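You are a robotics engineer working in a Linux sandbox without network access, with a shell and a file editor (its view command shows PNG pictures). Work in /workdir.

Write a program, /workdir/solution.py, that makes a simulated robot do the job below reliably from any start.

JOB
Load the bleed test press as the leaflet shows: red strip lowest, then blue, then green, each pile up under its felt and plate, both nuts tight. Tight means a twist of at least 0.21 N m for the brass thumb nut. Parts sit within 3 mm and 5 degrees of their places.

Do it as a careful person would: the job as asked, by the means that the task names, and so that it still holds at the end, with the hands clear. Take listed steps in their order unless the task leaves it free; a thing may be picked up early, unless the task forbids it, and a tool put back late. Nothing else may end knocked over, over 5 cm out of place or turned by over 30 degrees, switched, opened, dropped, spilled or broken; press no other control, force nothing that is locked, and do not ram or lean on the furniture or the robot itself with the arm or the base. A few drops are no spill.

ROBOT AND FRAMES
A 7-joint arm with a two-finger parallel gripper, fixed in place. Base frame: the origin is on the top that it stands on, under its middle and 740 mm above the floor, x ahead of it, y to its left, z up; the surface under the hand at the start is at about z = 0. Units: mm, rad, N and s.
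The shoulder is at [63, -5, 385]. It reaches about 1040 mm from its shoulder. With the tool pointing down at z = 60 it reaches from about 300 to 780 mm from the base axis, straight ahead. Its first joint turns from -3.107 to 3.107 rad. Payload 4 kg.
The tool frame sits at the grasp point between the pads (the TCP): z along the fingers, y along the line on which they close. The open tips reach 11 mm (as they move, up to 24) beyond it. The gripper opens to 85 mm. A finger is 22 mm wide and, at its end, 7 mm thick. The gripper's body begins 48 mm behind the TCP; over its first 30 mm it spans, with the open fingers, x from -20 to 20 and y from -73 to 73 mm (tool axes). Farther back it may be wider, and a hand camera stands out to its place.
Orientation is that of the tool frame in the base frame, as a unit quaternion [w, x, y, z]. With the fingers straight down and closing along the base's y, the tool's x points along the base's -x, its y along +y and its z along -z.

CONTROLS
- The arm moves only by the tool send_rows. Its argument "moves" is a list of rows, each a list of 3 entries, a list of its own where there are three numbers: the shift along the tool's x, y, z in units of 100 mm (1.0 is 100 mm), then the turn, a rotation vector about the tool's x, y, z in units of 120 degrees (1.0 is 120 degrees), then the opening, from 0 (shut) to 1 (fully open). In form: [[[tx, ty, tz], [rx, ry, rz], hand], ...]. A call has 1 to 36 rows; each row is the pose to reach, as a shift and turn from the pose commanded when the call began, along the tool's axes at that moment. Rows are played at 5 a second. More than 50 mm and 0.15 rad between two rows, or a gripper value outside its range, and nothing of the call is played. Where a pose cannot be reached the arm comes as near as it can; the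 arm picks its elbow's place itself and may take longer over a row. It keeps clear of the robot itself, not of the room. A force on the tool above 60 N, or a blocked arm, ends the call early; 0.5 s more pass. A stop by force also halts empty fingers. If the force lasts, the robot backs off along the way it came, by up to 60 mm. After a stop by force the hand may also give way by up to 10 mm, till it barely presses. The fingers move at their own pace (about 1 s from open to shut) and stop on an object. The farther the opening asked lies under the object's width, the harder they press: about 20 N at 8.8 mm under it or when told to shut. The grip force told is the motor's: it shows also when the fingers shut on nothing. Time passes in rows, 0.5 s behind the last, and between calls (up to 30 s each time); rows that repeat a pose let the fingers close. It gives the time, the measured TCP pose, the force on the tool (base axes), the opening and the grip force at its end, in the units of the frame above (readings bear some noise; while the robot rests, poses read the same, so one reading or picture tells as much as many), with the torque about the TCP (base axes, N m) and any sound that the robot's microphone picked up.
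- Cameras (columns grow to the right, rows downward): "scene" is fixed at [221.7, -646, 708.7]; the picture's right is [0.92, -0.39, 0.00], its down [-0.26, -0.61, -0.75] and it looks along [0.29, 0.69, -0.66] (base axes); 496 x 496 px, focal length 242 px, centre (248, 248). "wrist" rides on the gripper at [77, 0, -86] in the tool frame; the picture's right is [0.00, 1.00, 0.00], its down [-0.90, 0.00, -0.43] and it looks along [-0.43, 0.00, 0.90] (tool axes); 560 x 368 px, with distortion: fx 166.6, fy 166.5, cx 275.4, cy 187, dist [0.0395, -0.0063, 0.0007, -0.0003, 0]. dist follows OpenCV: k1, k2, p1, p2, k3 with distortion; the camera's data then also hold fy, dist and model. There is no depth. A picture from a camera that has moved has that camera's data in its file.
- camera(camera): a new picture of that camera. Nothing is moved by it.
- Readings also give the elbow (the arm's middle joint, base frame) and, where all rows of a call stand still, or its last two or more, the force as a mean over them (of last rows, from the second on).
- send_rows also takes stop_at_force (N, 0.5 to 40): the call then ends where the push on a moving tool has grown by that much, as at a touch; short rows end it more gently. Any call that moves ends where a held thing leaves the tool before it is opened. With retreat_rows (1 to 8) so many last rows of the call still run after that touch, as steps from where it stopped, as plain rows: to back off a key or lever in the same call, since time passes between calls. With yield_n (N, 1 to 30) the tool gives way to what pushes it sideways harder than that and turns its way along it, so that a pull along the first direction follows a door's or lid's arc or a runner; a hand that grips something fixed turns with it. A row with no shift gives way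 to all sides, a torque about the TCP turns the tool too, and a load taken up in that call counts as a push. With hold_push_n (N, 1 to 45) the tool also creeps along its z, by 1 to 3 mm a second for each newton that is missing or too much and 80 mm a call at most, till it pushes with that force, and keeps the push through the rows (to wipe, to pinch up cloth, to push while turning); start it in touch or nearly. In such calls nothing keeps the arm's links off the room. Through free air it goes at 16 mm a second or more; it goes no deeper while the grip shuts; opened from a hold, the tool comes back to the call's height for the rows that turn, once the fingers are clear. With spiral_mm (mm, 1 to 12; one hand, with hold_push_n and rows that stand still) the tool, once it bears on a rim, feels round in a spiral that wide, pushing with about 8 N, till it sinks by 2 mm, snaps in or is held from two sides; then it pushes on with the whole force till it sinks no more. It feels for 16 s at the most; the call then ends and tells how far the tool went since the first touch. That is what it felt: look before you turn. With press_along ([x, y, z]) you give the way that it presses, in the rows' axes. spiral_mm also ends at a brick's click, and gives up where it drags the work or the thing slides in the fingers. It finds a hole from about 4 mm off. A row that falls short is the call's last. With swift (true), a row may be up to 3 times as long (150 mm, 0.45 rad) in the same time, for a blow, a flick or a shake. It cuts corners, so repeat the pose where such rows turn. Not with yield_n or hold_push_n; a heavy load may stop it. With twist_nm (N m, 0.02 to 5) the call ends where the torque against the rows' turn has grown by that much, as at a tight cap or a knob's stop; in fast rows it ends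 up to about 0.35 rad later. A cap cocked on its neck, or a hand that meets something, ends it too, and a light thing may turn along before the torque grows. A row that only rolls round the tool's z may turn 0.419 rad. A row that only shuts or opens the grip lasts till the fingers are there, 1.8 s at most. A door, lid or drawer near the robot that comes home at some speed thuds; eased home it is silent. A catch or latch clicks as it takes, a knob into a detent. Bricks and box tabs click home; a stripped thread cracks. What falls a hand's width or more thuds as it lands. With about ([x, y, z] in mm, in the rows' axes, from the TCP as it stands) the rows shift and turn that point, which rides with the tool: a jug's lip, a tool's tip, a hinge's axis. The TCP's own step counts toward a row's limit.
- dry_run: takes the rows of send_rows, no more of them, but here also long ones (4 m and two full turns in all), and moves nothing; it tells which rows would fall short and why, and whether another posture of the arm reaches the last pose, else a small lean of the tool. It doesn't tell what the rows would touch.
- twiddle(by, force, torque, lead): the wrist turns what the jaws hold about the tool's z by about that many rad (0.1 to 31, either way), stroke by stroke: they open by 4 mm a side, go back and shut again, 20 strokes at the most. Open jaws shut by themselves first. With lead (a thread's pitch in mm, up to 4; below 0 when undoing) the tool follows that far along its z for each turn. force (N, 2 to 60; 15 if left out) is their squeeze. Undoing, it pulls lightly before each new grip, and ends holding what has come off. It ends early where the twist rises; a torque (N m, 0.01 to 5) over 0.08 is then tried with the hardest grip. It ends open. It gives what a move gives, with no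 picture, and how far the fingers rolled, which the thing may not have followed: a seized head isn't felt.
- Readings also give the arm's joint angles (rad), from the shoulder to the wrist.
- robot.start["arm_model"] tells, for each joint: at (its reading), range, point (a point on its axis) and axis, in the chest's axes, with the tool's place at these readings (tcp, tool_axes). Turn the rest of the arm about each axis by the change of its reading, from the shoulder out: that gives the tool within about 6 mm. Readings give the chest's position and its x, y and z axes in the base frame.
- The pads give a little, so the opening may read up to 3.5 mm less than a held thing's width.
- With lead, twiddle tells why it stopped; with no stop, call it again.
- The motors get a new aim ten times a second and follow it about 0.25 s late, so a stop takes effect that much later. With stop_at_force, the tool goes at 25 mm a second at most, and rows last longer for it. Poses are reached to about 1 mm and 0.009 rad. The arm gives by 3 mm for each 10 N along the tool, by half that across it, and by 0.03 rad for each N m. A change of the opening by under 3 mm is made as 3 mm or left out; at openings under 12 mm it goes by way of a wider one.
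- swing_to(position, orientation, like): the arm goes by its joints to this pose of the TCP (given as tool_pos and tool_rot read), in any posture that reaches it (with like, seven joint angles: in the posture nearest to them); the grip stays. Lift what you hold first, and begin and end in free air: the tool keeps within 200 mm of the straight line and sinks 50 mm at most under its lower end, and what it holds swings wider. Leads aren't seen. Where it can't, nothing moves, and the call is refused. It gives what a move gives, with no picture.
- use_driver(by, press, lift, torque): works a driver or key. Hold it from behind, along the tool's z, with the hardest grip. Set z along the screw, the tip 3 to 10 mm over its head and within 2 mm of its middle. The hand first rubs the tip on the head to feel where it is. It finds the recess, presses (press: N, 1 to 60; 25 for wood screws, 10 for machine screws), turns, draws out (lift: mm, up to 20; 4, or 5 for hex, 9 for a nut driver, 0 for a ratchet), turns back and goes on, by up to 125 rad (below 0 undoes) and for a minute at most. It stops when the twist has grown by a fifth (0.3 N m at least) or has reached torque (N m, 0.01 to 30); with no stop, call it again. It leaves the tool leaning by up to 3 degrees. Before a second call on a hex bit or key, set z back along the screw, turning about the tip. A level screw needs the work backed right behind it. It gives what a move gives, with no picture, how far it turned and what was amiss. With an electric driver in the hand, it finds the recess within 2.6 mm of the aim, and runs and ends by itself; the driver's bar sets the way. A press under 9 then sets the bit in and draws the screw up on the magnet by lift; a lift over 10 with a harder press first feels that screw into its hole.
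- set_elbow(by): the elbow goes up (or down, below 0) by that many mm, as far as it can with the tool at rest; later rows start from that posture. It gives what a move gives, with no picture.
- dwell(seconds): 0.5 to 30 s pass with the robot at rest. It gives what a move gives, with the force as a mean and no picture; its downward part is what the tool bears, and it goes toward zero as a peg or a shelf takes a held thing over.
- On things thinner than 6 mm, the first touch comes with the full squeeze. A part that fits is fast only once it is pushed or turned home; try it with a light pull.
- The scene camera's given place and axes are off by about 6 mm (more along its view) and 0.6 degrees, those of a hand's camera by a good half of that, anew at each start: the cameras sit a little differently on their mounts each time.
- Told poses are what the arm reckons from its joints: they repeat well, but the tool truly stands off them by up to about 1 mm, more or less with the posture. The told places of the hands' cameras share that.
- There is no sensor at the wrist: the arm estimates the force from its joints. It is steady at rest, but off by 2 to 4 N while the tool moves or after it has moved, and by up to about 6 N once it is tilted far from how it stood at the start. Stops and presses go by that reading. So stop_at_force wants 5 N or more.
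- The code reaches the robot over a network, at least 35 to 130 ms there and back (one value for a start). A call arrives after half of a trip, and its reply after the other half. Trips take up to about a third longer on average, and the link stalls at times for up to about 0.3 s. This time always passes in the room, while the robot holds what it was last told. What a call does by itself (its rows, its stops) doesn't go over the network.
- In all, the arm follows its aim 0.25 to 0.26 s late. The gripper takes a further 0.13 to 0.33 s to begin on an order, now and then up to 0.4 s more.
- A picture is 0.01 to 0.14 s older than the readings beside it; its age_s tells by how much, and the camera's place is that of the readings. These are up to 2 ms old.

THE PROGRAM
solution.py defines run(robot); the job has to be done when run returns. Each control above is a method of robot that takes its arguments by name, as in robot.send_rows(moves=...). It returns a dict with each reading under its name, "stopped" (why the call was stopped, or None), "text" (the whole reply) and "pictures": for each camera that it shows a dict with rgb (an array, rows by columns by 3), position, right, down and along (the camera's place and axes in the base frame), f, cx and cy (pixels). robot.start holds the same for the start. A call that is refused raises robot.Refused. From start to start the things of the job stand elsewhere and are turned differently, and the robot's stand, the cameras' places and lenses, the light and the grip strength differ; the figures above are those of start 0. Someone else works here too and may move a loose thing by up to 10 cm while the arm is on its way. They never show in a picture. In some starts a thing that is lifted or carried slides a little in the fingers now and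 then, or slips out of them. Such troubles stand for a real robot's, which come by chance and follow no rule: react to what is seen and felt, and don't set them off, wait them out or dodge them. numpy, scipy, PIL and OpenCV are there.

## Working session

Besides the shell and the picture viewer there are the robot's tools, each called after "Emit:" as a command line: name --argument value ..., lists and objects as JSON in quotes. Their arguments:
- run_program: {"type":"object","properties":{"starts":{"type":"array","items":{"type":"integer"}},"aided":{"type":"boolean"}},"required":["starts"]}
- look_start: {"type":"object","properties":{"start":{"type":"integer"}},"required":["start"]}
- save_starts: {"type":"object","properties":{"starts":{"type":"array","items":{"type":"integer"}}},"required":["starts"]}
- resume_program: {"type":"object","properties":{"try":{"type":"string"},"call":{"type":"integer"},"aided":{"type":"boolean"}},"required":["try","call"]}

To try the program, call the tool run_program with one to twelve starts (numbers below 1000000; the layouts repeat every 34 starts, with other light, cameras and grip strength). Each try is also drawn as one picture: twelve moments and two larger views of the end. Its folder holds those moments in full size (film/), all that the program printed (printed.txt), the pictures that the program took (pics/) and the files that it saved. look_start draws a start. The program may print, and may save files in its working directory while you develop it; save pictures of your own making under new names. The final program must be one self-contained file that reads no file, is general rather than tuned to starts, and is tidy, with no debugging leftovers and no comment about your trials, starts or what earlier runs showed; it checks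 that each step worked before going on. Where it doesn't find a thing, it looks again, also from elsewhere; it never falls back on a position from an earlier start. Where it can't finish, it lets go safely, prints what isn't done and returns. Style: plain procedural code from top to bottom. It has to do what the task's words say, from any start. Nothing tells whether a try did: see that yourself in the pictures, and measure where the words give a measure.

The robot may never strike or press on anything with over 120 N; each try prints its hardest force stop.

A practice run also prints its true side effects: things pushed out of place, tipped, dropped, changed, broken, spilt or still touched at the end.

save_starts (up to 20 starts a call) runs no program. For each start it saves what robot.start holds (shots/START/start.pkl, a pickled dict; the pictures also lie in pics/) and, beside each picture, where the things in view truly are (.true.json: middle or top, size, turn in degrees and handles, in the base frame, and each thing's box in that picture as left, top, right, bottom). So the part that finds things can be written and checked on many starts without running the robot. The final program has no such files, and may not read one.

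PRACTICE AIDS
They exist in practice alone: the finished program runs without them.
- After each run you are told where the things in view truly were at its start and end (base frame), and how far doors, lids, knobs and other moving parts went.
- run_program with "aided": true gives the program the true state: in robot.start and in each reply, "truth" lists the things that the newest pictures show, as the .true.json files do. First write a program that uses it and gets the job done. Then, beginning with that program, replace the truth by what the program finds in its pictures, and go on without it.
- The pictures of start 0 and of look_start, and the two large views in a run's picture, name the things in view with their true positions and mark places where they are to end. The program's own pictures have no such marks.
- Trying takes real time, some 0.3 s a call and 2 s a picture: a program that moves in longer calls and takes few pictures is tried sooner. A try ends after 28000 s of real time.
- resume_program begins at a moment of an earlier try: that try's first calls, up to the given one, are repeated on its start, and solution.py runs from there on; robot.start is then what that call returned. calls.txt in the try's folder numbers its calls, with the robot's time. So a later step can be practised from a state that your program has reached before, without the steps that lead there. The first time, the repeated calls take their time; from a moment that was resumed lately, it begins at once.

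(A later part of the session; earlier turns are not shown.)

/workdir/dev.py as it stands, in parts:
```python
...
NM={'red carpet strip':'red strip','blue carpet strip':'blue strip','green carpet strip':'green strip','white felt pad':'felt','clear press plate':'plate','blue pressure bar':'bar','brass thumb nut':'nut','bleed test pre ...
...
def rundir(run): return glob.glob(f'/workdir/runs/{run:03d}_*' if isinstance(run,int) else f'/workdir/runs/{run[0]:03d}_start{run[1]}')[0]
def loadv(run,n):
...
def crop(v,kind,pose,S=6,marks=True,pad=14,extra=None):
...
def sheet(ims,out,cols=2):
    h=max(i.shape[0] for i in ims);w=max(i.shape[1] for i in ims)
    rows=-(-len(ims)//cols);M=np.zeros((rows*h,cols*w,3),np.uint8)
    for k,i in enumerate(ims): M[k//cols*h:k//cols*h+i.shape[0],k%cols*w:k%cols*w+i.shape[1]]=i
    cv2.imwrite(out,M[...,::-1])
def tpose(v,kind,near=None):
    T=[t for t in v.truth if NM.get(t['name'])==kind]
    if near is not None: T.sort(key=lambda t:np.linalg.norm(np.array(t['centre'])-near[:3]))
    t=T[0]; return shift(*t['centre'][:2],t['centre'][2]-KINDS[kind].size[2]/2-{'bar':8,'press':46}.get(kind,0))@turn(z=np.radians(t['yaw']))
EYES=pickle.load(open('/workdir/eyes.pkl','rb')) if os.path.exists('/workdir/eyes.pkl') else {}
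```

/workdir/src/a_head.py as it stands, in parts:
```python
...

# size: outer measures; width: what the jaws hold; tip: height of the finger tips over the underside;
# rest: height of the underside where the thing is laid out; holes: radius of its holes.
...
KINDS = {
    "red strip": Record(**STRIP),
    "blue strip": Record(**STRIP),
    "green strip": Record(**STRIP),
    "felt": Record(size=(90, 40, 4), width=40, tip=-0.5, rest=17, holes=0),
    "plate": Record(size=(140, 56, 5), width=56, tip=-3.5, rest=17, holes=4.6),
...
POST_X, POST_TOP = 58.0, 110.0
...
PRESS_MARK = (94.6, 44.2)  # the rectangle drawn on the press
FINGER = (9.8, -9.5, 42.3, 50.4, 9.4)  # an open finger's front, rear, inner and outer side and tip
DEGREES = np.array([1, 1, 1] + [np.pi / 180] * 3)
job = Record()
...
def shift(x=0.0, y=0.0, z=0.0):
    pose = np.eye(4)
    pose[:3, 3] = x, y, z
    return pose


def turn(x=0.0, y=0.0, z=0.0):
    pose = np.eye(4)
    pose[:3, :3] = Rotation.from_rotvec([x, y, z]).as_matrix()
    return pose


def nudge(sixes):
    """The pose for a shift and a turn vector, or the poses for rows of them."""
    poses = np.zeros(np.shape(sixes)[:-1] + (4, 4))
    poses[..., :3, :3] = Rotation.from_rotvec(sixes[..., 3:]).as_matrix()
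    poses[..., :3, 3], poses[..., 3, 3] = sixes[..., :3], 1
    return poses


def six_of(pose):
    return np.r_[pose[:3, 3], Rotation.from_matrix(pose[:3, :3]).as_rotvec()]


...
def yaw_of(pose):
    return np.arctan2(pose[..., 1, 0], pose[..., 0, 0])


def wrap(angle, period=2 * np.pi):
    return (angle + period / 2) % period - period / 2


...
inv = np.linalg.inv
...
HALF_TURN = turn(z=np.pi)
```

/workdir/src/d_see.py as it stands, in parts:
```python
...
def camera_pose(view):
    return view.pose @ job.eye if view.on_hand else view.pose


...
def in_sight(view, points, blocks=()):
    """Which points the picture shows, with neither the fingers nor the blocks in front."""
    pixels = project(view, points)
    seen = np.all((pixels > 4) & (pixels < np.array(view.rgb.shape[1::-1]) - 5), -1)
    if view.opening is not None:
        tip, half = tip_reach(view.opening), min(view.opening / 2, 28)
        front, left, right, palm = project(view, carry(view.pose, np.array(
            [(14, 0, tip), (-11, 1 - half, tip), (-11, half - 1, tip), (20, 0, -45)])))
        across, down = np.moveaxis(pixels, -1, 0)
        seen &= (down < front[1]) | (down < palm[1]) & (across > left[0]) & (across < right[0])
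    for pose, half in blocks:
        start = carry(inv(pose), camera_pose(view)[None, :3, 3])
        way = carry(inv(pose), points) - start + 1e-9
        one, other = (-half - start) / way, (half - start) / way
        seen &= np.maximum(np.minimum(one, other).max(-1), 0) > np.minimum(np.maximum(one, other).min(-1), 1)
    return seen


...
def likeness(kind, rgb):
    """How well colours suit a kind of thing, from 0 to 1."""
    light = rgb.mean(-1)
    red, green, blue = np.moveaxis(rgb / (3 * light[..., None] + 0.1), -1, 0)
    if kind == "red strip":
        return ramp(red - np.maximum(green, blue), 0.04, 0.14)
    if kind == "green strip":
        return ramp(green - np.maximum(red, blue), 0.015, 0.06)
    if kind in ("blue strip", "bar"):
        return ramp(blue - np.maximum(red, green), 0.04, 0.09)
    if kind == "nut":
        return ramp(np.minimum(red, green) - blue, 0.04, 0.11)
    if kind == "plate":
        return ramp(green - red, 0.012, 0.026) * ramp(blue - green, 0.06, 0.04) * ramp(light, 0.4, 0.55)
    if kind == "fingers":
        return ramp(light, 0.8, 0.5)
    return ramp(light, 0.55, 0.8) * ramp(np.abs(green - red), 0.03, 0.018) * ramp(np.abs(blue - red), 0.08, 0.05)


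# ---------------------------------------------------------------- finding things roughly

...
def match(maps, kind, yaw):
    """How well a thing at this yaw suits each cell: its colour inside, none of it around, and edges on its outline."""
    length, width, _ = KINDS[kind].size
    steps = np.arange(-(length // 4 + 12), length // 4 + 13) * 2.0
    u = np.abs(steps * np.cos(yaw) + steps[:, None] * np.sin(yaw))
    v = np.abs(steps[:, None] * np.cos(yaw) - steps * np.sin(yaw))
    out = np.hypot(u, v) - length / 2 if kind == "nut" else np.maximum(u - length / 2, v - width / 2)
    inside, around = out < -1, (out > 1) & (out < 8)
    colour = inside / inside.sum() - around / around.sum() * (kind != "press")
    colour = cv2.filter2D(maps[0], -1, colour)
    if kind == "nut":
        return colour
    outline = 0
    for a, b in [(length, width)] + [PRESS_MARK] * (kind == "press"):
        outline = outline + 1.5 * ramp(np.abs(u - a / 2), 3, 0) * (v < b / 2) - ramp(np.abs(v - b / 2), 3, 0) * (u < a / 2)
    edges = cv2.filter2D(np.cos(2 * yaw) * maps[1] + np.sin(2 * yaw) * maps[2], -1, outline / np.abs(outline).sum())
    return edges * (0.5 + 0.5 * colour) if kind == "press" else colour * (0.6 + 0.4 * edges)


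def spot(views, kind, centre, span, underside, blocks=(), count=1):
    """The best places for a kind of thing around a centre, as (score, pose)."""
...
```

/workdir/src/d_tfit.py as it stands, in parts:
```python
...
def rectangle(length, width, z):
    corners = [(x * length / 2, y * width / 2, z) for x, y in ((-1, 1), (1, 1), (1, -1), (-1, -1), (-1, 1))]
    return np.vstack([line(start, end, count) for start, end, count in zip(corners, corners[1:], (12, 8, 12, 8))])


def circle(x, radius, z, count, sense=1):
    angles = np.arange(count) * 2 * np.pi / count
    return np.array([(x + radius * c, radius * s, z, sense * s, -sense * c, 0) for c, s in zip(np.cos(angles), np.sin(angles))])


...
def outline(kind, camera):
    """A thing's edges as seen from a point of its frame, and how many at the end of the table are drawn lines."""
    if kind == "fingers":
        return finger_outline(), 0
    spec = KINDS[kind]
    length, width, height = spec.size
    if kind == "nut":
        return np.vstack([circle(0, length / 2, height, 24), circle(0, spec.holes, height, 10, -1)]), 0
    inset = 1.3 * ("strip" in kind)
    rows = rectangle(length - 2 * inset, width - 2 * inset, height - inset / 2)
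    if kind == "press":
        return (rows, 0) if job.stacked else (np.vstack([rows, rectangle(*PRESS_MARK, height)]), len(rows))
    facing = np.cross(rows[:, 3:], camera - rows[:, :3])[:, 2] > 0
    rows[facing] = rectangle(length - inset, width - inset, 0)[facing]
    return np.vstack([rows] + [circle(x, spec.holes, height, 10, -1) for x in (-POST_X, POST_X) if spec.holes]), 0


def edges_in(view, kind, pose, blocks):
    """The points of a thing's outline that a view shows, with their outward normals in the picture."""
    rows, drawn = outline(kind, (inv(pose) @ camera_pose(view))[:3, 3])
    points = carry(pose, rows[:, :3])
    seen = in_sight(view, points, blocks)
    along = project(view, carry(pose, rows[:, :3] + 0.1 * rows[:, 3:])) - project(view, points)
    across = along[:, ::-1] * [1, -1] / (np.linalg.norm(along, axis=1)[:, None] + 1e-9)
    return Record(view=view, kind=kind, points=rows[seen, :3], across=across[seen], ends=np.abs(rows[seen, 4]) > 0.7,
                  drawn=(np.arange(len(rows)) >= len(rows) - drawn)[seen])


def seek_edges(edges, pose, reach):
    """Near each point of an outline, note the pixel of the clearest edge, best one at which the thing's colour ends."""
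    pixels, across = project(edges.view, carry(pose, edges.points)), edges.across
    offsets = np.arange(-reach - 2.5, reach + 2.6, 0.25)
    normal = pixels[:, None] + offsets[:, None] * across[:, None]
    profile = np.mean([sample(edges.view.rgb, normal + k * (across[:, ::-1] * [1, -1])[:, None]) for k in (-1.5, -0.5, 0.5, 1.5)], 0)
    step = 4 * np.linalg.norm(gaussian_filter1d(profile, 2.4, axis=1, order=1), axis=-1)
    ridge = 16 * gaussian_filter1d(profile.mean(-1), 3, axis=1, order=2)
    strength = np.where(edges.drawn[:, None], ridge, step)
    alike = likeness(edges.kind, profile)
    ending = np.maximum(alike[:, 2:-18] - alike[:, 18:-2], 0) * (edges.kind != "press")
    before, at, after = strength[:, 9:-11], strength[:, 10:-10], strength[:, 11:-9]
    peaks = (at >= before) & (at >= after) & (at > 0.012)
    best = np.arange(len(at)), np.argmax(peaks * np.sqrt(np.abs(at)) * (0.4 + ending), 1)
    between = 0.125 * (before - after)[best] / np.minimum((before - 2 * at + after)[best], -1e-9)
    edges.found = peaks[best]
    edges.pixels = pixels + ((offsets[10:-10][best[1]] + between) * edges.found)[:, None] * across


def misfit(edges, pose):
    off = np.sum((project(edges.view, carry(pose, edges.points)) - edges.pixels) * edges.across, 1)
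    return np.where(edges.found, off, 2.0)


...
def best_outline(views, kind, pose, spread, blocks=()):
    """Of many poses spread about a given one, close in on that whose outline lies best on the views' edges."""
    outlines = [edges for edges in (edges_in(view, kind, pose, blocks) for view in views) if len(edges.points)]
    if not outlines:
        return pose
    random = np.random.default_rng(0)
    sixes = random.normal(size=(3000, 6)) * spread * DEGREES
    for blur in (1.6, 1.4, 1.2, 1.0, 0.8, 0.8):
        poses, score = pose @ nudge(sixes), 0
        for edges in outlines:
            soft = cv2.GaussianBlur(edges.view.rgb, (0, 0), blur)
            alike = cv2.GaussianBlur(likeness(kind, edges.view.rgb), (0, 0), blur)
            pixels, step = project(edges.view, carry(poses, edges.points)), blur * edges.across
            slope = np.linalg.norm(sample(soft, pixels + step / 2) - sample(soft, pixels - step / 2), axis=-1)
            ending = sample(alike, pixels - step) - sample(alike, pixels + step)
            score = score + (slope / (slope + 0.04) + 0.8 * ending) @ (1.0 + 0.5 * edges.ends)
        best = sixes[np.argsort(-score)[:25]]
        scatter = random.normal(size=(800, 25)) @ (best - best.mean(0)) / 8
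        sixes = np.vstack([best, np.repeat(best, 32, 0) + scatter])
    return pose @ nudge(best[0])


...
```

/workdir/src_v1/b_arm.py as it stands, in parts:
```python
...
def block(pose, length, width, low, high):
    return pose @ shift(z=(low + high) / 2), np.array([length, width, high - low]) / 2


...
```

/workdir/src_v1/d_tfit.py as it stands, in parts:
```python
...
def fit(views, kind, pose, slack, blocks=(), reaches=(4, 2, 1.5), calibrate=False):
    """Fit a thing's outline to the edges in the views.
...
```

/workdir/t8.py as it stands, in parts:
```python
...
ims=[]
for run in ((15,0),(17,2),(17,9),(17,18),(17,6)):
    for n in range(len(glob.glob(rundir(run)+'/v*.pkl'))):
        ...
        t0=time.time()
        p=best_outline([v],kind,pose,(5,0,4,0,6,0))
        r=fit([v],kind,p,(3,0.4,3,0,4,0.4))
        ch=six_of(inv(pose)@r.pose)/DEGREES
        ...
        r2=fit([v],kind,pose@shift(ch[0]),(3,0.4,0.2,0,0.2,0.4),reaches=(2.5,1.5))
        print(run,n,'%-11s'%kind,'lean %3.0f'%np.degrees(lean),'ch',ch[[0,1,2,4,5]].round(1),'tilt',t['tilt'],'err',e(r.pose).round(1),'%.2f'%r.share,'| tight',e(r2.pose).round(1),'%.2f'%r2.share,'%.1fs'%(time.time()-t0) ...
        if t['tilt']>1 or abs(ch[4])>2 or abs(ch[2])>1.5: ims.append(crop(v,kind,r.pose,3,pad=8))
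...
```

View /workdir/pics/a.png

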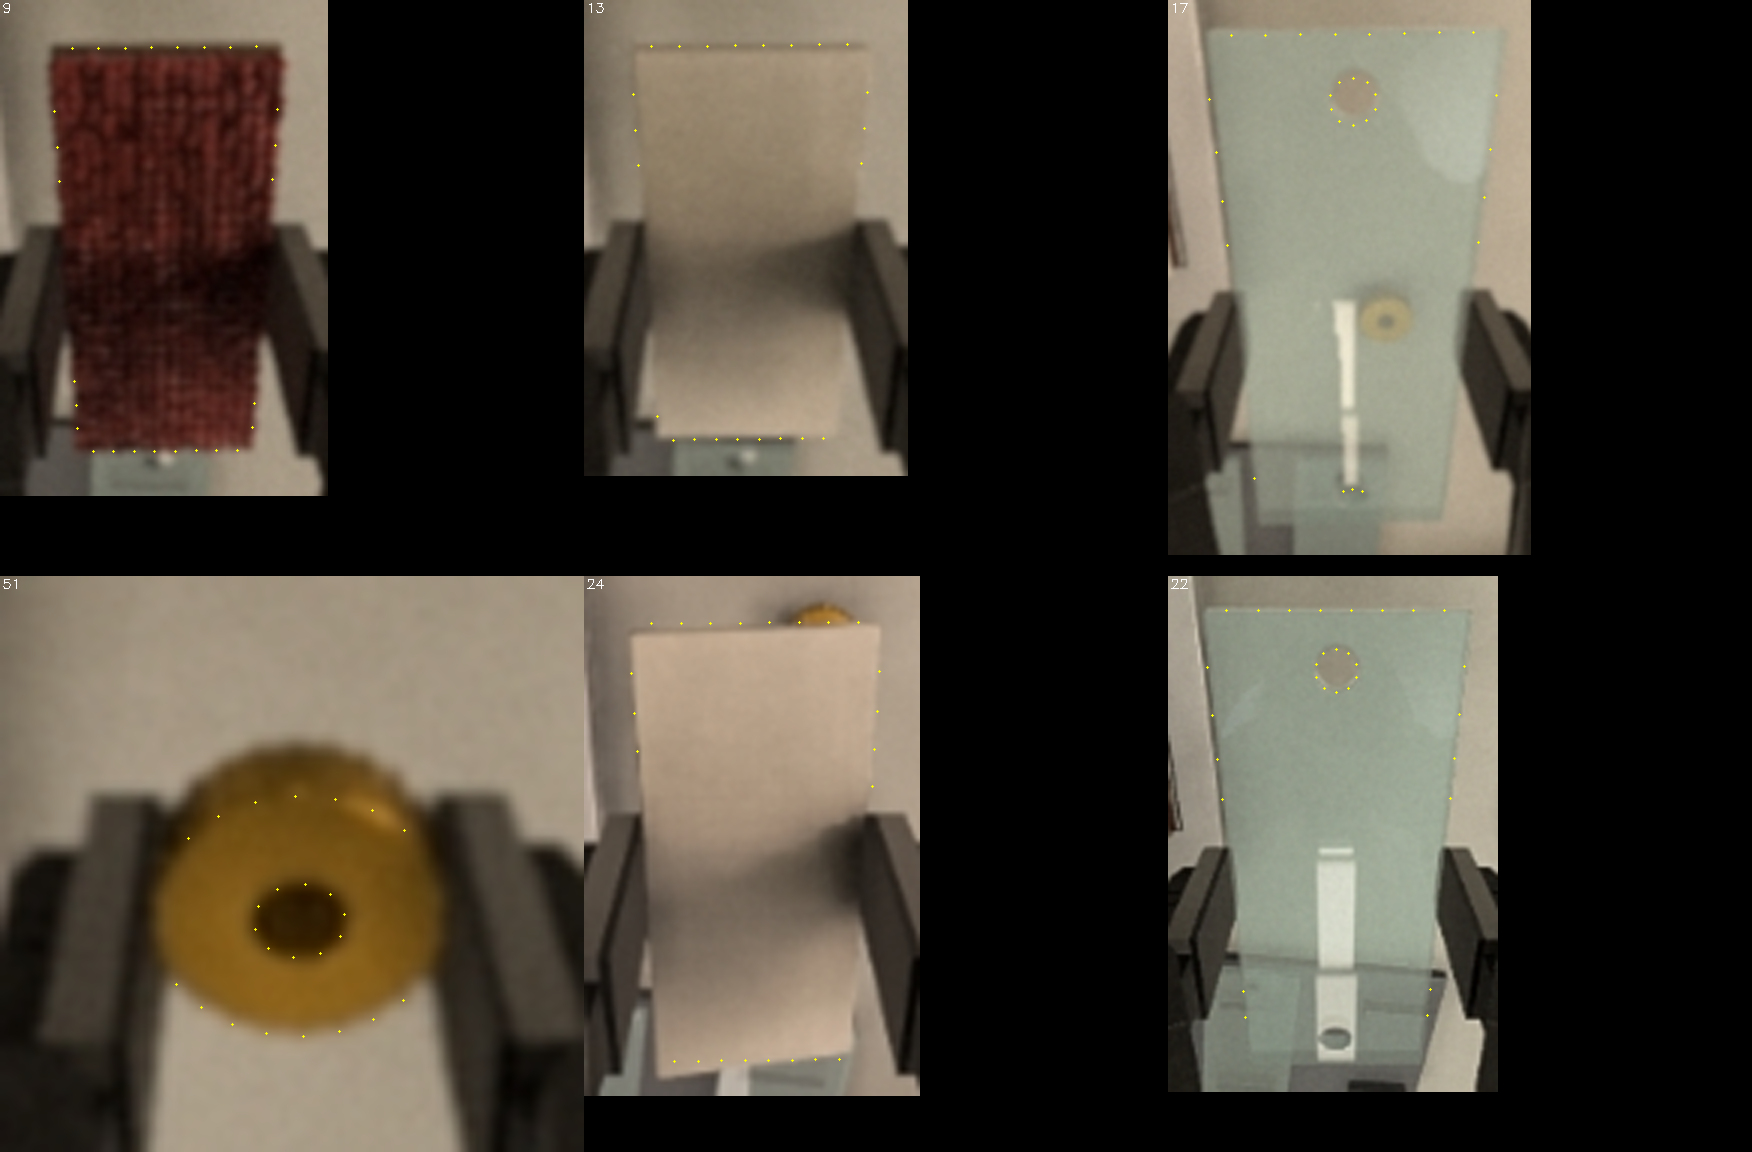

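```bash
cd /workdir && python3 - <<'E'
s=open('src/d_see.py').read()
s=s.replace("(20, 0, -45)])))","(20, 0, -56)])))")
open('src/d_see.py','w').write(s)
s=open('src/d_tfit.py').read()
s=s.replace('''    if kind == "nut":
        return np.vstack([circle(0, length / 2, height, 24), circle(0, spec.holes, height, 10, -1)]), 0
    inset = 1.3 * ("strip" in kind)
    rows = rectangle(length - 2 * inset, width - 2 * inset, height - inset / 2)
    if kind == "press":
        return (rows, 0) if job.stacked else (np.vstack([rows, rectangle(*PRESS_MARK, height)]), len(rows))
    facing = np.cross(rows[:, 3:], camera - rows[:, :3])[:, 2] > 0
    rows[facing] = rectangle(length - inset, width - inset, 0)[facing]
    return np.vstack([rows] + [circle(x, spec.holes, height, 10, -1) for x in (-POST_X, POST_X) if spec.holes]), 0
''','''    if kind == "press":
        rows = rectangle(length, width, height)
        return (rows, 0) if job.stacked else (np.vstack([rows, rectangle(*PRESS_MARK, height)]), len(rows))
    if kind == "nut":
        rows, lower = (circle(0, length / 2, z, 24) for z in (height, height - KNURL))
    elif "strip" in kind:
        rows, lower = rectangle(*PILE), rectangle(length - 1, width - 1, 0)
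    else:
        rows, lower = (rectangle(length, width, z) for z in (height, height * (kind == "felt")))
    facing = np.cross(rows[:, 3:], camera - rows[:, :3])[:, 2] > 0
    rows[facing] = lower[facing]
    holes = (0,) if kind == "nut" else (-POST_X, POST_X)
    return np.vstack([rows] + [circle(x, spec.holes, height, 10, -1) for x in holes if spec.holes]), 0
''')
open('src/d_tfit.py','w').write(s)
s=open('src/a_head.py').read()
s=s.replace("FINGER = (","PILE = (87.4, 37.4, 10.3)  # the length, width and height at which a strip's pile shows its edge\nKNURL = 8.0  # the height of a nut's wide part\nFINGER = (")
open('src/a_head.py','w').write(s)
E
cat > t10.py <<'E'
from dev import *
import collections
def held(v):
    T=[t for t in v.truth if t['name'] in NM and NM[t['name']]!='press']
    return min(T,key=lambda t:np.linalg.norm(np.array(t['centre'])-job.tool[:3,3]))
for gamma in (1,2.2):
  R=collections.defaultdict(list)
  for run in ((15,0),(17,2),(17,9),(17,18)):
    for n in range(len(glob.glob(rundir(run)+'/v*.pkl'))):
        v=loadv(run,n)
        if v.by[0]!='put_in': continue
        job.eye=EYES[rundir(run)]
        t=held(v); kind=NM[t['name']]
        if t['tilt']>1: continue
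        v.rgb=v.rgb**gamma
        P=tpose(v,kind,job.tool[:3,3])
        L=inv(job.tool)@P; L[1,3]=0; P=job.tool@L
        P=shift(*P[:3,3])@turn(z=yaw_of(job.tool))
        if (inv(P)@camera_pose(v))[0,3]<0: P=P@HALF_TURN
        e=edges_in(v,kind,P,()); seek_edges(e,P,2.5); m=-misfit(e,P)
        x,y=e.points[:,0],e.points[:,1]; Lh,Wh=np.array(KINDS[kind].size[:2])/2
        r=np.hypot(np.abs(x)-(0 if kind=='nut' else 58),y); hole=(r<5.5)&(KINDS[kind].holes>0); cx=x-np.sign(x)*58*(kind!='nut')
        if kind=='nut': G={'front':(x>8)&~hole,'rear':(x<-8)&~hole,'holeF':hole&(cx>2),'holeR':hole&(cx<-2),'holeS':hole&(abs(cx)<2)}
        else: G={'front':(x>Lh-2),'rear':x<2-Lh,'sideF':(abs(y)>Wh-2)&(x>0),'sideR':(abs(y)>Wh-2)&(x<0),'holeF':hole&(x>0)&(cx>2),'holeR':hole&(x>0)&(cx<-2),'holeS':hole&(x>0)&(abs(cx)<2)}
        for g,k in G.items():
            k=k&e.found
            if k.any(): R[kind.split()[-1],g].append(np.mean(m[k]))
  print('gamma',gamma)
  for kind in ('strip','felt','plate','bar','nut'): print(' ',kind,'  '.join('%s %.2f±%.2f'%(g,np.mean(R[k,g]),np.std(R[k,g])) for k,g in R if k==kind))
E
python3 t10.py
```

```text
gamma 1
  strip front -0.64±0.88  rear 0.01±0.47  sideF 0.74±0.20  sideR 0.68±0.22
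  felt front 0.09±0.69  rear 0.09±0.41  sideF -0.50±0.34  sideR -0.14±0.24
  plate front -0.10±1.12  rear 0.36±0.78  sideF -0.40±0.39  sideR -0.57±0.56  holeF -1.00±0.93  holeR 0.75±0.80  holeS 0.39±0.35
  bar front -0.45±0.33  rear 0.55±0.80  sideF -0.31±0.23  holeF 0.44±0.40  holeR 0.10±0.44  holeS 1.01±0.42
  nut front 0.76±0.24  rear -0.41±0.40  holeF -0.20±0.30  holeR -0.16±0.44  holeS -0.22±0.13
gamma 2.2
  strip front -0.13±0.75  rear 0.26±0.49  sideF 1.10±0.10  sideR 0.90±0.14
  felt front 0.08±0.72  rear 0.05±0.44  sideF -0.47±0.38  sideR -0.22±0.25
  plate front 0.26±0.91  rear 0.25±0.61  sideF 0.11±0.36  sideR -0.23±0.32  holeF -0.85±0.98  holeR 0.81±0.93  holeS 0.49±0.38
  bar front -0.23±0.35  rear 0.76±0.61  sideF -0.08±0.15  holeF 0.65±0.37  holeR -0.40±0.26  holeS 1.22±0.42
  nut front 1.08±0.24  rear -0.08±0.28  holeF -0.47±0.30  holeR -0.46±0.42  holeS -0.51±0.07
```

```bash
cd /workdir && python3 - <<'E'
import re
s=open('src/a_head.py').read()
a=s.index('# size: outer'); b=s.index('STACK = ')
s=s[:a]+'''# size: outer measures. width: what the jaws hold. tip: height of the finger tips over the underside.
# rest: height of the underside where the thing is laid out. holes: the x and z of each.
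# rim: length and width as pictures show them, and the height of the edge at a far and at a near side.
STRIP = dict(size=(90, 40, 11), width=40, tip=-1.5, rest=17, holes=(), rim=(88, 38.5, 10.3, 0))
KINDS = {
    "red strip": Record(**STRIP),
    "blue strip": Record(**STRIP),
    "green strip": Record(**STRIP),
    "felt": Record(size=(90, 40, 4), width=40, tip=-4, rest=17, holes=(), rim=(90, 39.5, 4, 4)),
    "plate": Record(size=(140, 56, 5), width=56, tip=-6.5, rest=17, holes=((-58, 2), (58, 2)), rim=(140, 55.4, 5, 0)),
    "bar": Record(size=(144, 44, 10), width=14, tip=11.5, rest=0, holes=((-58, 10), (58, 10)), rim=(144, 43.6, 10, 0)),
    "nut": Record(size=(28, 28, 16), width=28, tip=3, rest=0, holes=((0, 16),), rim=(27.4, 27.4, 16, 6.5)),
    "press": Record(size=(160, 85, 18), rest=0, holes=(), rim=(158, 83.4, 18, 18)),
}
'''+s[b:]
s=re.sub(r'PILE = .*\nKNURL = .*\n','',s)
open('src/a_head.py','w').write(s)
s=open('src/d_tfit.py').read()
a=s.index('    spec = KINDS[kind]\n    length, width, height = spec.size\n    if kind == "press"'); b=s.index('def edges_in')
s=s[:a]+'''    length, width, far, near = KINDS[kind].rim
    rows, lower = (circle(0, z, length / 2, 24) if kind == "nut" else rectangle(length, width, z) for z in (far, near))
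    facing = np.cross(rows[:, 3:], camera - rows[:, :3])[:, 2] > 0
    rows[facing] = lower[facing]
    if kind == "press" and not job.stacked:
        return np.vstack([rows, rectangle(*PRESS_MARK, far)]), len(rows)
    return np.vstack([rows] + [circle(x, z, 4.4, 10, -1) for x, z in KINDS[kind].holes]), 0


'''+s[b:]
s=s.replace("def circle(x, radius, z, count, sense=1):","def circle(x, z, radius, count, sense=1):")
open('src/d_tfit.py','w').write(s)
s=open('src/d_see.py').read()
s=s.replace('''    length, width, _ = KINDS[kind].size
    steps = np.arange(-(length''','''    length, width = KINDS[kind].rim[:2]
    steps = np.arange(-(length''')
open('src/d_see.py','w').write(s)
s=open('t8.py').read()
s=s.replace("(5,0,4,0,6,0)","(5,0,4,3,6,0)").replace("(3,0.4,3,0,4,0.4)","(3,0.4,3,3*(kind!='nut'),4,0.4)").replace("ch[[0,1,2,4,5]]","ch[[0,2,3,4]]")
s=s.replace("        print(run,n,","        S[kind.split()[-1]].append(np.r_[ch[2:5],e(r.pose),e(r2.pose),r.share,r2.share]) if t['tilt']<2 and abs(e(pose)[2])<2 else None\n        if t['tilt']>1 or abs(e(pose)[2])>2 or abs(ch[2])>1.7 or abs(ch[3:5]).max()>2.5: print(run,n,")
s=s.replace("ims=[]","ims=[];import collections;S=collections.defaultdict(list)")
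s+="for k in S: print(k,'\\n',np.mean(S[k],0),'\\n',np.std(S[k],0))\n"
open('t8.py','w').write(s)
E
python3 t8.py
```

```text
(15, 0) 20 blue strip  lean  -0 ch [-2.5 -2.1 -0.1 -0.4] tilt 0 err [-2.5 -0.1 -1.2] 0.81 | tight [-1.9  0.1  0.8] 0.31 0.1s
(15, 0) 28 blue strip  lean  -0 ch [-2.6 -2.3  0.1 -0.8] tilt 0 err [-1.9 -0.3 -1.3] 0.92 | tight [-1.3 -0.   1. ] 0.44 0.1s
(15, 0) 36 plate       lean   0 ch [ 0.4 -1.   3.4  1. ] tilt 0 err [ 0.5  0.7 -0.7] 0.71 | tight [0.7 0.1 0.3] 0.75 0.2s
(15, 0) 52 plate       lean  -8 ch [ 1.7  1.1 -5.4 -0.7] tilt 0 err [ 0.2 -0.   0.5] 0.43 | tight [-0.4 -0.4 -0.6] 0.52 0.2s
(17, 2) 26 blue strip  lean   0 ch [-1.5 -1.9  0.1 -0.9] tilt 0 err [-1.2 -0.4 -1. ] 0.75 | tight [-0.8 -0.2  0.8] 0.31 0.1s
(17, 2) 34 plate       lean  -0 ch [ 0.4 -0.7 -6.2 -0.8] tilt 0 err [ 0.8  0.1 -1. ] 0.57 | tight [ 0.7 -0.  -0.2] 0.76 0.2s
(17, 2) 37 green strip lean  -0 ch [-0.1 -2.4  0.4 -1. ] tilt 0 err [-2.8  0.  -1.2] 0.75 | tight [-2.4 -0.   1.1] 0.25 0.2s
(17, 2) 41 felt        lean  12 ch [ 1.9  8.4 -0.7 23. ] tilt 1 err [1.2 0.4 8.2] 0.62 | tight [-0.8  0.1 -0.2] 0.62 0.2s
(17, 9) 13 felt        lean   4 ch [-1.5 -0.2 -3.2  0. ] tilt 3 err [ 0.2 -0.4 -0.2] 0.89 | tight [ 0.3 -0.4  0.1] 0.78 0.2s
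(17, 9) 24 felt        lean   4 ch [-1.2  1.9  8.7  0.1] tilt 9 err [-0.   0.   1.1] 1.00 | tight [-0.7  0.2 -0.7] 0.56 0.2s
(17, 9) 44 plate       lean -20 ch [-1.  -5.8  0.7 -4.3] tilt 4 err [1.  0.9 0.9] 0.73 | tight [1.3 0.8 6.8] 0.32 0.3s
(17, 9) 45 plate       lean -20 ch [-0.9 -5.4  0.4 -2.4] tilt 2 err [1.  0.8 0.7] 0.68 | tight [2.5 0.7 6.2] 0.42 0.2s
(17, 9) 46 plate       lean -20 ch [-1.4 -5.2  0.2  0.2] tilt 0 err [0.6 0.6 0.3] 0.64 | tight [1.  0.7 5.8] 0.20 0.2s
(17, 9) 47 plate       lean -20 ch [-1.4 -5.2  1.1 -0.3] tilt 1 err [-0.6 -0.1  0.1] 0.69 | tight [-0.3 -0.   5.4] 0.24 0.2s
(17, 9) 48 plate       lean -20 ch [-1.3 -5.2  0.4 -0.1] tilt 0 err [ 0.5 -0.1  0.8] 0.65 | tight [0.6 0.2 6.1] 0.29 0.2s
(17, 9) 73 nut         lean   0 ch [ 0.2  1.7 -0.4 -0.7] tilt 0 err [1.5 0.4 2.5] 1.00 | tight [0.3 0.4 0.9] 1.00 0.1s
(17, 18) 14 red strip   lean   0 ch [ 0.8 -3.1  0.3  0.1] tilt 0 err [ 1.4 -0.2  0.6] 1.00 | tight [ 2.3 -0.5  3.7] 0.62 0.1s
(17, 18) 22 plate       lean   0 ch [-0.6 -3.7 -0.4 -0.2] tilt 1 err [ 0.6 -0.8  0.6] 0.64 | tight [1.  0.1 4. ] 0.64 0.2s
(17, 18) 23 plate       lean   0 ch [-0.6 -4.2 -3.2 -1. ] tilt 1 err [ 0.6  0.4 -0.3] 0.82 | tight [0.9 0.7 3.6] 0.75 0.2s
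(17, 18) 41 felt        lean   8 ch [-1.6 -1.5 -0.3  3.3] tilt 1 err [ 0.2 -0.7 -1.4] 0.94 | tight [ 0.8 -0.8  0.2] 0.50 0.1s
(17, 18) 61 plate       lean   4 ch [  4.4  -1.2   0.3 -13.3] tilt 13 err [ 0.7 -0.5  1.3] 0.64 | tight [ 1.9 -0.2  2.5] 0.25 0.2s
(17, 6) 10 red strip   lean   0 ch [ 1.5  2.3  1.  -0.4] tilt 0 err [ 0.5 -0.7  1.8] 0.75 | tight [-0.3 -0.9 -0.3] 0.62 0.1s
(17, 6) 16 felt        lean   4 ch [ 0.9  3.2 -1.2 -0. ] tilt 1 err [ 0.6 -1.1  1.4] 0.94 | tight [ 0.  -1.2 -1.8] 0.50 0.1s
(17, 6) 32 felt        lean   0 ch [ 2.8  7.8  3.5 -3.6] tilt 1 err [ 2.4 -2.1  6.6] 0.43 | tight [ 1.4 -1.6 -1.1] 0.25 0.1s
(17, 6) 36 felt        lean   0 ch [ 0.3  2.3 -1.3 -0. ] tilt 1 err [ 0.4 -1.1  1.9] 0.88 | tight [-0.4 -1.4 -0.1] 0.44 0.1s
strip 
 [-0.6   0.13 -0.53 -0.95 -0.   -0.54 -0.63  0.02  0.01  0.85  0.7 ] 
 [1.28 0.34 0.66 1.21 0.44 0.89 0.96 0.45 0.8  0.11 0.27]
felt 
 [ 1.31  0.07  1.46  0.23 -0.38  1.05 -0.   -0.33 -0.24  0.83  0.71] 
 [2.94 1.26 5.94 0.74 0.67 2.71 0.57 0.65 0.61 0.14 0.2 ]
plate 
 [-0.26 -0.59  0.26  0.18  0.18 -0.01  0.2   0.04  0.3   0.66  0.68] 
 [0.75 2.46 0.63 0.66 0.44 0.97 0.63 0.49 0.54 0.09 0.08]
bar 
 [ 0.03 -0.36  0.29 -0.25 -0.29  0.03 -0.27 -0.28  0.09  0.8   0.82] 
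 [0.3  0.88 0.14 0.22 0.32 0.77 0.22 0.33 0.65 0.02 0.  ]
nut 
 [ 0.51  0.36 -0.46  0.47  0.18  0.38  0.1   0.15 -0.07  1.    0.99] 
 [0.64 0.43 0.32 0.68 0.37 1.1  0.34 0.38 0.64 0.   0.02]
```

```bash
cd /workdir && cat > t9.py <<'E'
from dev import *
ims=[]
for run,n,kind in (((17,2),26,'blue strip'),((17,2),37,'green strip'),((17,2),41,'felt'),((17,6),32,'felt'),((15,0),20,'blue strip'),((17,2),34,'plate')):
    v=loadv(run,n); job.eye=EYES[rundir(run)]
    P=tpose(v,kind,job.tool[:3,3])
    L=inv(job.tool)@P; L[1,3]=0; P=job.tool@L
    ims.append(crop(v,kind,P,{'plate':2,'nut':8}.get(kind,3),pad=10))
sheet(ims,'pics/a.png',6)
E
python3 t9.py
```

```text
(no output)
```

View /workdir/pics/a.png

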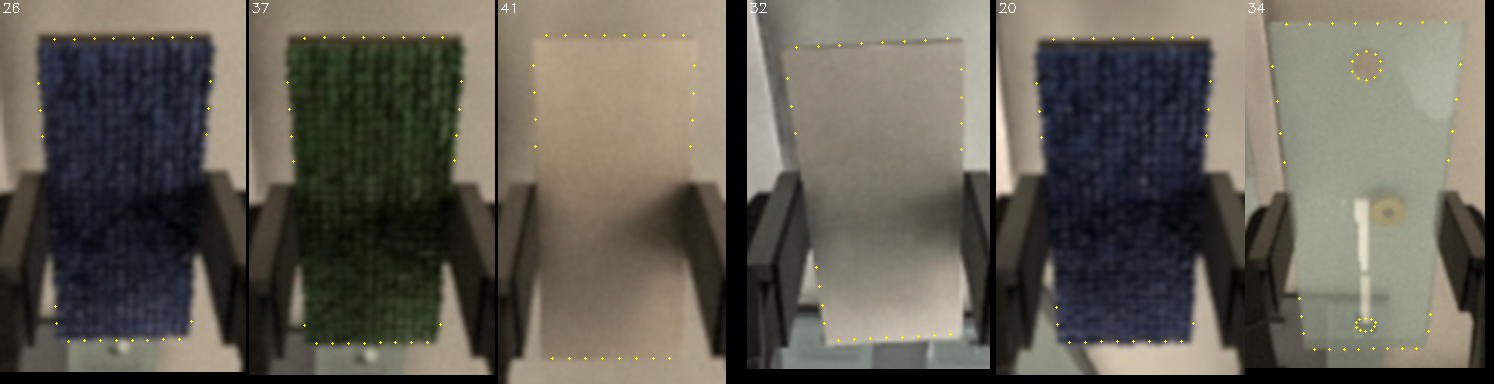

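```bash
cd /workdir && sed -i 's/peaks \* np.sqrt(np.abs(at)) \* (0.4 + ending)/peaks * at * (0.4 + ending)/' src/d_tfit.py && python3 - <<'E'
s=open('/workdir/src/d_tfit.py').read()
s=s.replace("        poses, score = pose @ nudge(sixes), 0\n","        poses, score = pose @ nudge(sixes), -0.4 * np.sum((sixes / np.maximum(spread * DEGREES, 1e-9)) ** 2, 1)\n")
open('/workdir/src/d_tfit.py','w').write(s)
E
sed -i 's/,(17,18),(17,6))/,(17,18))/' t8.py; python3 t8.py
```

```text
(15, 0) 17 plate       lean   0 ch [ 1.3  0.3 -4.2 -1.6] tilt 0 err [ 0.7 -0.1  0.9] 0.62 | tight [0.5 0.5 0.4] 0.64 0.2s
(15, 0) 28 blue strip  lean  -0 ch [-0.9 -1.7  0.1  0.6] tilt 0 err [ 0.  -0.2 -0.7] 1.00 | tight [0.7 0.  0.7] 0.80 0.1s
(15, 0) 36 plate       lean   0 ch [ 0.4 -1.   3.   1. ] tilt 0 err [ 0.5  0.8 -0.7] 0.71 | tight [0.7 0.1 0.2] 0.71 0.2s
(15, 0) 37 plate       lean   0 ch [ 0.2 -1.2  3.7  1.5] tilt 0 err [-0.8  0.5 -1.2] 0.71 | tight [-0.6 -0.1  0.1] 0.65 0.2s
(17, 2) 34 plate       lean  -0 ch [ 0.7  1.8 -0.3 -1.1] tilt 0 err [1.  0.3 1.6] 0.79 | tight [ 0.7  0.1 -0.1] 0.62 0.2s
(17, 2) 41 felt        lean  12 ch [ 1.5  8.5  0.9 21. ] tilt 1 err [0.8 0.3 8.3] 0.62 | tight [-0.8  0.1 -0.2] 0.62 0.2s
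(17, 9) 13 felt        lean   4 ch [-1.4 -0.1 -3.1 -0.1] tilt 3 err [ 0.3 -0.4  0. ] 0.89 | tight [ 0.3 -0.4  0.1] 0.78 0.1s
(17, 9) 24 felt        lean   4 ch [-1.2  1.9  8.6  0.1] tilt 9 err [-0.   0.   1.1] 1.00 | tight [-0.7  0.2 -0.7] 0.56 0.2s
(17, 9) 44 plate       lean -20 ch [-1.  -5.8  0.7 -4.3] tilt 4 err [1.  0.9 0.9] 0.73 | tight [1.3 0.8 6.8] 0.32 0.2s
(17, 9) 45 plate       lean -20 ch [-0.9 -5.4  0.4 -2.4] tilt 2 err [1.  0.8 0.7] 0.68 | tight [2.5 0.7 6.2] 0.42 0.2s
(17, 9) 46 plate       lean -20 ch [-1.3 -5.2  0.2  0.2] tilt 0 err [0.7 0.6 0.4] 0.64 | tight [1.  0.7 5.8] 0.20 0.2s
(17, 9) 47 plate       lean -20 ch [-1.4 -5.2  1.1 -0.3] tilt 1 err [-0.6 -0.1  0.1] 0.69 | tight [-0.3 -0.   5.4] 0.24 0.2s
(17, 9) 48 plate       lean -20 ch [-1.3 -5.2  0.3 -0.1] tilt 0 err [ 0.5 -0.   0.8] 0.68 | tight [ 0.6 -0.4  6. ] 0.24 0.2s
(17, 9) 73 nut         lean   0 ch [ 0.2  1.7 -0.2 -0.7] tilt 0 err [1.5 0.4 2.5] 1.00 | tight [0.3 0.4 0.9] 1.00 0.1s
(17, 18) 14 red strip   lean   0 ch [ 0.8 -3.1  0.3  0.1] tilt 0 err [ 1.4 -0.2  0.6] 1.00 | tight [ 2.3 -0.5  3.7] 0.62 0.1s
(17, 18) 22 plate       lean   0 ch [-0.2 -1.9 -0.2 -1.5] tilt 1 err [1.  0.  2.4] 0.61 | tight [ 1.2 -0.2  4. ] 0.67 0.2s
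(17, 18) 23 plate       lean   0 ch [-0.3 -2.2  0.1 -1.6] tilt 1 err [0.9 0.8 1.7] 0.61 | tight [1.  0.6 3.6] 0.71 0.2s
(17, 18) 41 felt        lean   8 ch [-1.6 -1.4 -0.2  3.2] tilt 1 err [ 0.2 -0.7 -1.3] 0.94 | tight [ 0.8 -0.8  0.2] 0.50 0.1s
(17, 18) 61 plate       lean   4 ch [  4.4  -1.2   0.3 -13.3] tilt 13 err [ 0.7 -0.5  1.3] 0.64 | tight [ 1.8 -0.4  2.5] 0.21 0.1s
strip 
 [-0.26 -0.02  0.43  0.45  0.06 -0.16  0.56  0.11  0.13  0.95  0.94] 
 [1.07 0.31 0.4  0.51 0.43 0.62 0.4  0.39 0.67 0.06 0.09]
felt 
 [ 0.63  0.12  1.9   0.02 -0.09  0.59 -0.1  -0.06 -0.04  0.86  0.8 ] 
 [2.48 0.85 5.88 0.37 0.36 2.44 0.48 0.39 0.39 0.1  0.16]
plate 
 [ 0.2   0.27 -0.04  0.25  0.08  0.45  0.23  0.06  0.32  0.68  0.66] 
 [1.04 1.86 0.91 0.89 0.42 0.97 0.65 0.49 0.55 0.08 0.07]
bar 
 [ 0.03 -0.12  0.29 -0.25 -0.28  0.03 -0.27 -0.28  0.09  0.8   0.82] 
 [0.3  0.79 0.14 0.22 0.32 0.77 0.22 0.33 0.65 0.02 0.  ]
nut 
 [ 0.61  0.18 -0.65  0.56  0.17  0.49  0.1   0.15 -0.07  1.    0.99] 
 [0.6  0.24 0.22 0.66 0.38 1.06 0.34 0.38 0.64 0.   0.02]
```

```bash
cd /workdir && python3 - <<'E'
from dev import *
ims=[]
for run,n in (((17,2),40),((17,2),44)):
    v=loadv(run,n); print(v.by[:2]); ims.append(cv2.resize(np.ascontiguousarray((255*(v.raw/255.)**0.7).astype(np.uint8)),None,fx=1.4,fy=1.4,interpolation=cv2.INTER_CUBIC))
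sheet(ims,'pics/a.png',2)
print([t for t in v.truth if 'board' in t['name']])
E
```

```text
['locate', 'pick_up']
['locate', 'pick_up']
[{'name': 'plate board', 'centre': [181.0, 245.0, 9.0], 'size': [130.0, 240.0, 17.0], 'yaw': -3.0, 'tilt': 0, 'foot_top_z': [0.0, 17.0]}]
```

View /workdir/pics/a.png

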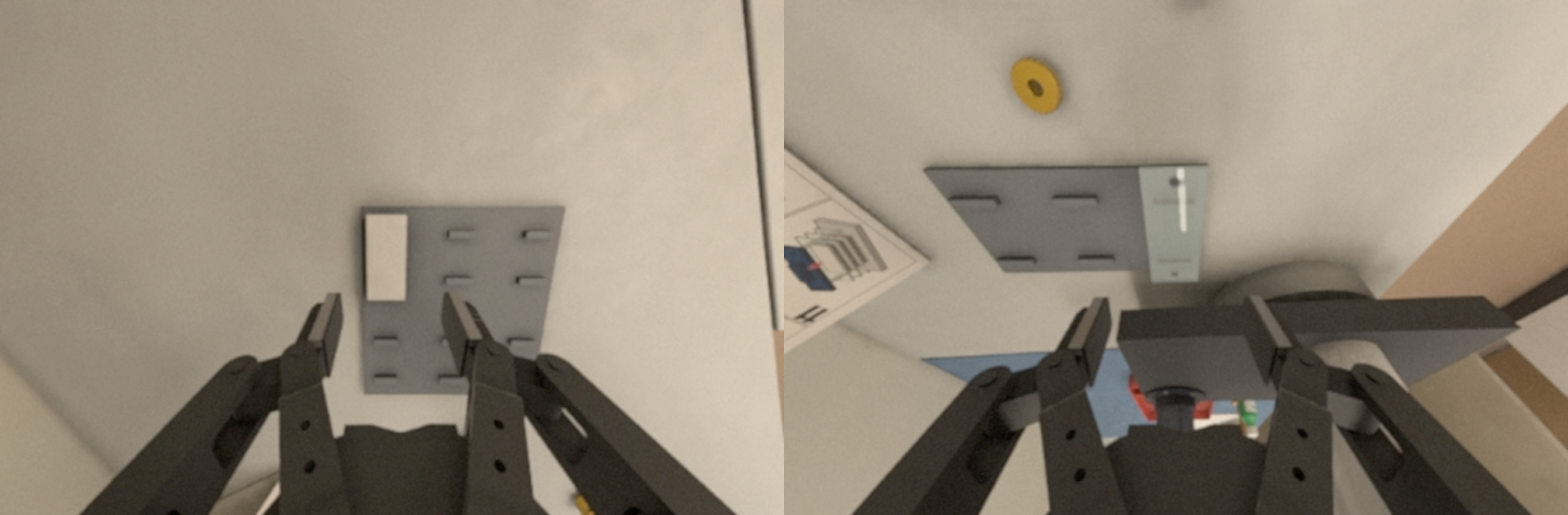

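```bash
cd /workdir && cat > t11.py <<'E'
from dev import *
import collections
for run in ((15,0),(17,2),(17,9),(17,18)):
    R=collections.defaultdict(list); L=collections.defaultdict(list)
    for n in range(len(glob.glob(rundir(run)+'/v*.pkl'))):
        v=loadv(run,n); job.eye=EYES[rundir(run)]
        if v.by[0] in('put_in','lies_right','reach_nut'):
            P=tpose(v,'press'); hid=[]
            if v.by[0]=='put_in':
                T=[t for t in v.truth if t['name'] in NM and NM[t['name']]!='press']
                t=min(T,key=lambda t:np.linalg.norm(np.array(t['centre'])-job.tool[:3,3])); k=NM[t['name']]
                l,w,h=KINDS[k].size; hid=[block(tpose(v,k,job.tool[:3,3]),l+6,w+6,-1,h+1)]
            st=job.stacked; job.stacked+= v.by[0]=='lies_right'
            blocks = [block(job.press, 146, 58, 19, job.level + 5+6*(v.by[0]=='lies_right'))] * bool(job.stacked) + hid
            r=fit([v],'press',job.press,(3,3,0.3,0,0,2),blocks)
            d=six_of(inv(P@(HALF_TURN if (inv(P)@r.pose)[0,0]<0 else np.eye(4)))@r.pose)/DEGREES
            R[v.by[0],bool((inv(P)@camera_pose(v))[0,3]>(inv(P)@job.tool)[0,3])].append(np.r_[d[[0,1,5]],r.share])
        if v.by[0]=='locate':
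            T=[t for t in v.truth if t['name'] in NM and NM[t['name']]!='press']
            t=min(T,key=lambda t:np.linalg.norm(np.array(t['centre'])[:2]-(job.tool@shift(z=140))[:2,3])); k=NM[t['name']]
            if t['tilt']>1: continue
            P=tpose(v,k,np.array(t['centre'])); P[2,3]=KINDS[k].rest if abs(P[2,3]-KINDS[k].rest)<2 else P[2,3]
            if (inv(P)@camera_pose(v))[0,3]<0: P=P@HALF_TURN
            sc,p=spot([v],k,P[:3,3]+[3,2,0],30,P[2,3])[0]
            r=fit([v],k,p,(4,4,0,0,0,4*(k!='nut')))
            L[k.split()[-1]].append(np.r_[(inv(P)@r.pose)[:2,3],0 if k=='nut' else np.degrees(wrap(yaw_of(inv(P)@r.pose),np.pi)),r.share,sc])
    print(run)
    for k in sorted(R): print('  ',k,len(R[k]),np.mean(R[k],0),np.std(R[k],0)[:3],np.min(R[k],0)[3].round(2))
    for k in L: print('   loc',k,len(L[k]),np.mean(L[k],0)[:3],np.std(L[k],0)[:3],np.min(L[k],0)[3:])
E
python3 t11.py
```

```text
(15, 0)
   ('lies_right', True) 15 [-0.25 -0.37  0.05  0.93] [0.2  0.19 0.05] 0.0
   ('put_in', True) 16 [-0.51 -0.88  0.06  0.77] [0.36 0.28 0.18] 0.0
   ('reach_nut', False) 8 [-0.5   0.28  0.06  0.82] [0.39 0.22 0.22] 0.75
   loc strip 6 [-0.4  -4.41  0.11] [ 1.23 10.54  0.75] [0.25 0.  ]
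   loc felt 3 [ 0.01 -0.2   0.15] [0.27 0.48 0.11] [0.67 0.94]
   loc plate 3 [-0.17 -0.13  0.14] [0.34 0.24 0.05] [0.64 0.7 ]
   loc bar 1 [-0.21  0.11 -0.09] [0. 0. 0.] [0.89 0.84]
   loc nut 2 [-0.11 -0.04  0.  ] [0.56 0.15 0.  ] [0.75 0.92]
(17, 2)
   ('lies_right', True) 12 [ 0.38 -0.3  -0.    0.83] [0.25 0.21 0.11] 0.0
   ('put_in', True) 13 [ 0.46 -1.03 -0.18  0.86] [0.32 0.31 0.05] 0.0
   ('reach_nut', True) 7 [ 0.71 -0.04  0.03  0.79] [0.32 0.24 0.07] 0.5
   loc strip 4 [0.33 0.86 0.4 ] [0.89 0.22 0.11] [0.44 0.83]
   loc felt 3 [0.83 0.01 0.33] [0.15 0.61 0.22] [0.58 0.88]
   loc plate 3 [-0.31  0.45 -0.2 ] [0.24 0.09 0.15] [0.68 0.73]
   loc bar 1 [0.3  0.33 0.04] [0. 0. 0.] [0.94 0.88]
   loc nut 2 [0.67 0.74 0.  ] [0.55 0.03 0.  ] [0.79 0.92]
(17, 9)
   ('lies_right', True) 13 [0.2  0.23 0.15 0.88] [0.35 0.44 0.12] 0.0
   ('put_in', True) 20 [ 0.06 -0.26 -0.02  0.91] [0.28 0.53 0.13] 0.0
   ('reach_nut', True) 7 [0.33 0.75 0.22 0.79] [0.26 0.25 0.1 ] 0.5
   loc strip 3 [0.16 0.67 0.29] [0.24 0.38 0.03] [0.69 0.85]
   loc felt 4 [-0.04  0.22  0.46] [0.15 0.3  0.26] [0.88 0.52]
   loc plate 4 [ 0.49  0.44 -0.2 ] [0.32 0.25 0.08] [0.71 0.85]
   loc bar 1 [0.28 0.06 0.09] [0. 0. 0.] [0.81 0.87]
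   loc nut 4 [ 0.63 -0.1   0.  ] [0.25 0.18 0.  ] [0.9  0.95]
(17, 18)
   ('lies_right', True) 8 [ 0.17 -0.74 -0.05  1.  ] [0.16 0.15 0.04] 1.0
   ('put_in', True) 10 [ 0.05 -1.19  0.    0.7 ] [0.2  0.29 0.15] 0.0
   loc strip 3 [-0.13  0.37 -0.1 ] [0.44 0.21 0.15] [0.75 0.83]
   loc felt 3 [ 0.29 -0.22 -0.2 ] [0.12 0.34 0.19] [1.  0.9]
   loc plate 4 [-0.05 -0.25  0.19] [0.33 0.23 0.12] [0.86 0.65]
```

```bash
cd /workdir && python3 - <<'E'
s=open('t11.py').read()
s=s.replace("            d=six_of(","            if r.share<0.5: print(run,n,v.by[0],job.stacked,'%.2f'%r.share,(inv(P)@camera_pose(v))[:3,3],[ (e.ends.sum(),(~e.ends).sum()) for e in [edges_in(v,'press',P,blocks)]])\n            d=six_of(")
s=s[:s.index("    print(run)")]
exec(s)
E
```

```text
(15, 0) 17 put_in 2 0.00 [  78.1  -100.27  233.79] [(np.int64(8), np.int64(10))]
(15, 0) 36 put_in 5 0.00 [ 78.15 -99.81 234.08] [(np.int64(8), np.int64(0))]
(15, 0) 37 put_in 5 0.00 [ 76.32 -99.46 234.35] [(np.int64(8), np.int64(0))]
(15, 0) 63 lies_right 11 0.00 [ 18.85   1.8  249.48] [(np.int64(0), np.int64(0))]
(17, 2) 17 put_in 2 0.00 [ 78.42 -97.96 234.65] [(np.int64(8), np.int64(10))]
(17, 2) 34 put_in 5 0.25 [ 78.39 -97.05 234.08] [(np.int64(8), np.int64(1))]
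(17, 2) 43 lies_right 8 0.00 [ 54.85   4.3  257.02] [(np.int64(0), np.int64(13))]
(17, 2) 57 lies_right 11 0.00 [ 21.84   3.97 250.76] [(np.int64(0), np.int64(12))]
(17, 9) 17 put_in 2 0.00 [ 76.59 -96.61 226.17] [(np.int64(8), np.int64(0))]
(17, 9) 74 lies_right 11 0.00 [ 18.58   2.97 241.58] [(np.int64(0), np.int64(0))]
(17, 18) 22 put_in 2 0.25 [  81.76 -100.07  241.52] [(np.int64(8), np.int64(11))]
(17, 18) 34 put_in 5 0.25 [  82.05 -101.    241.52] [(np.int64(8), np.int64(1))]
(17, 18) 61 put_in 8 0.00 [  73.96 -101.18  247.51] [(np.int64(8), np.int64(0))]
```

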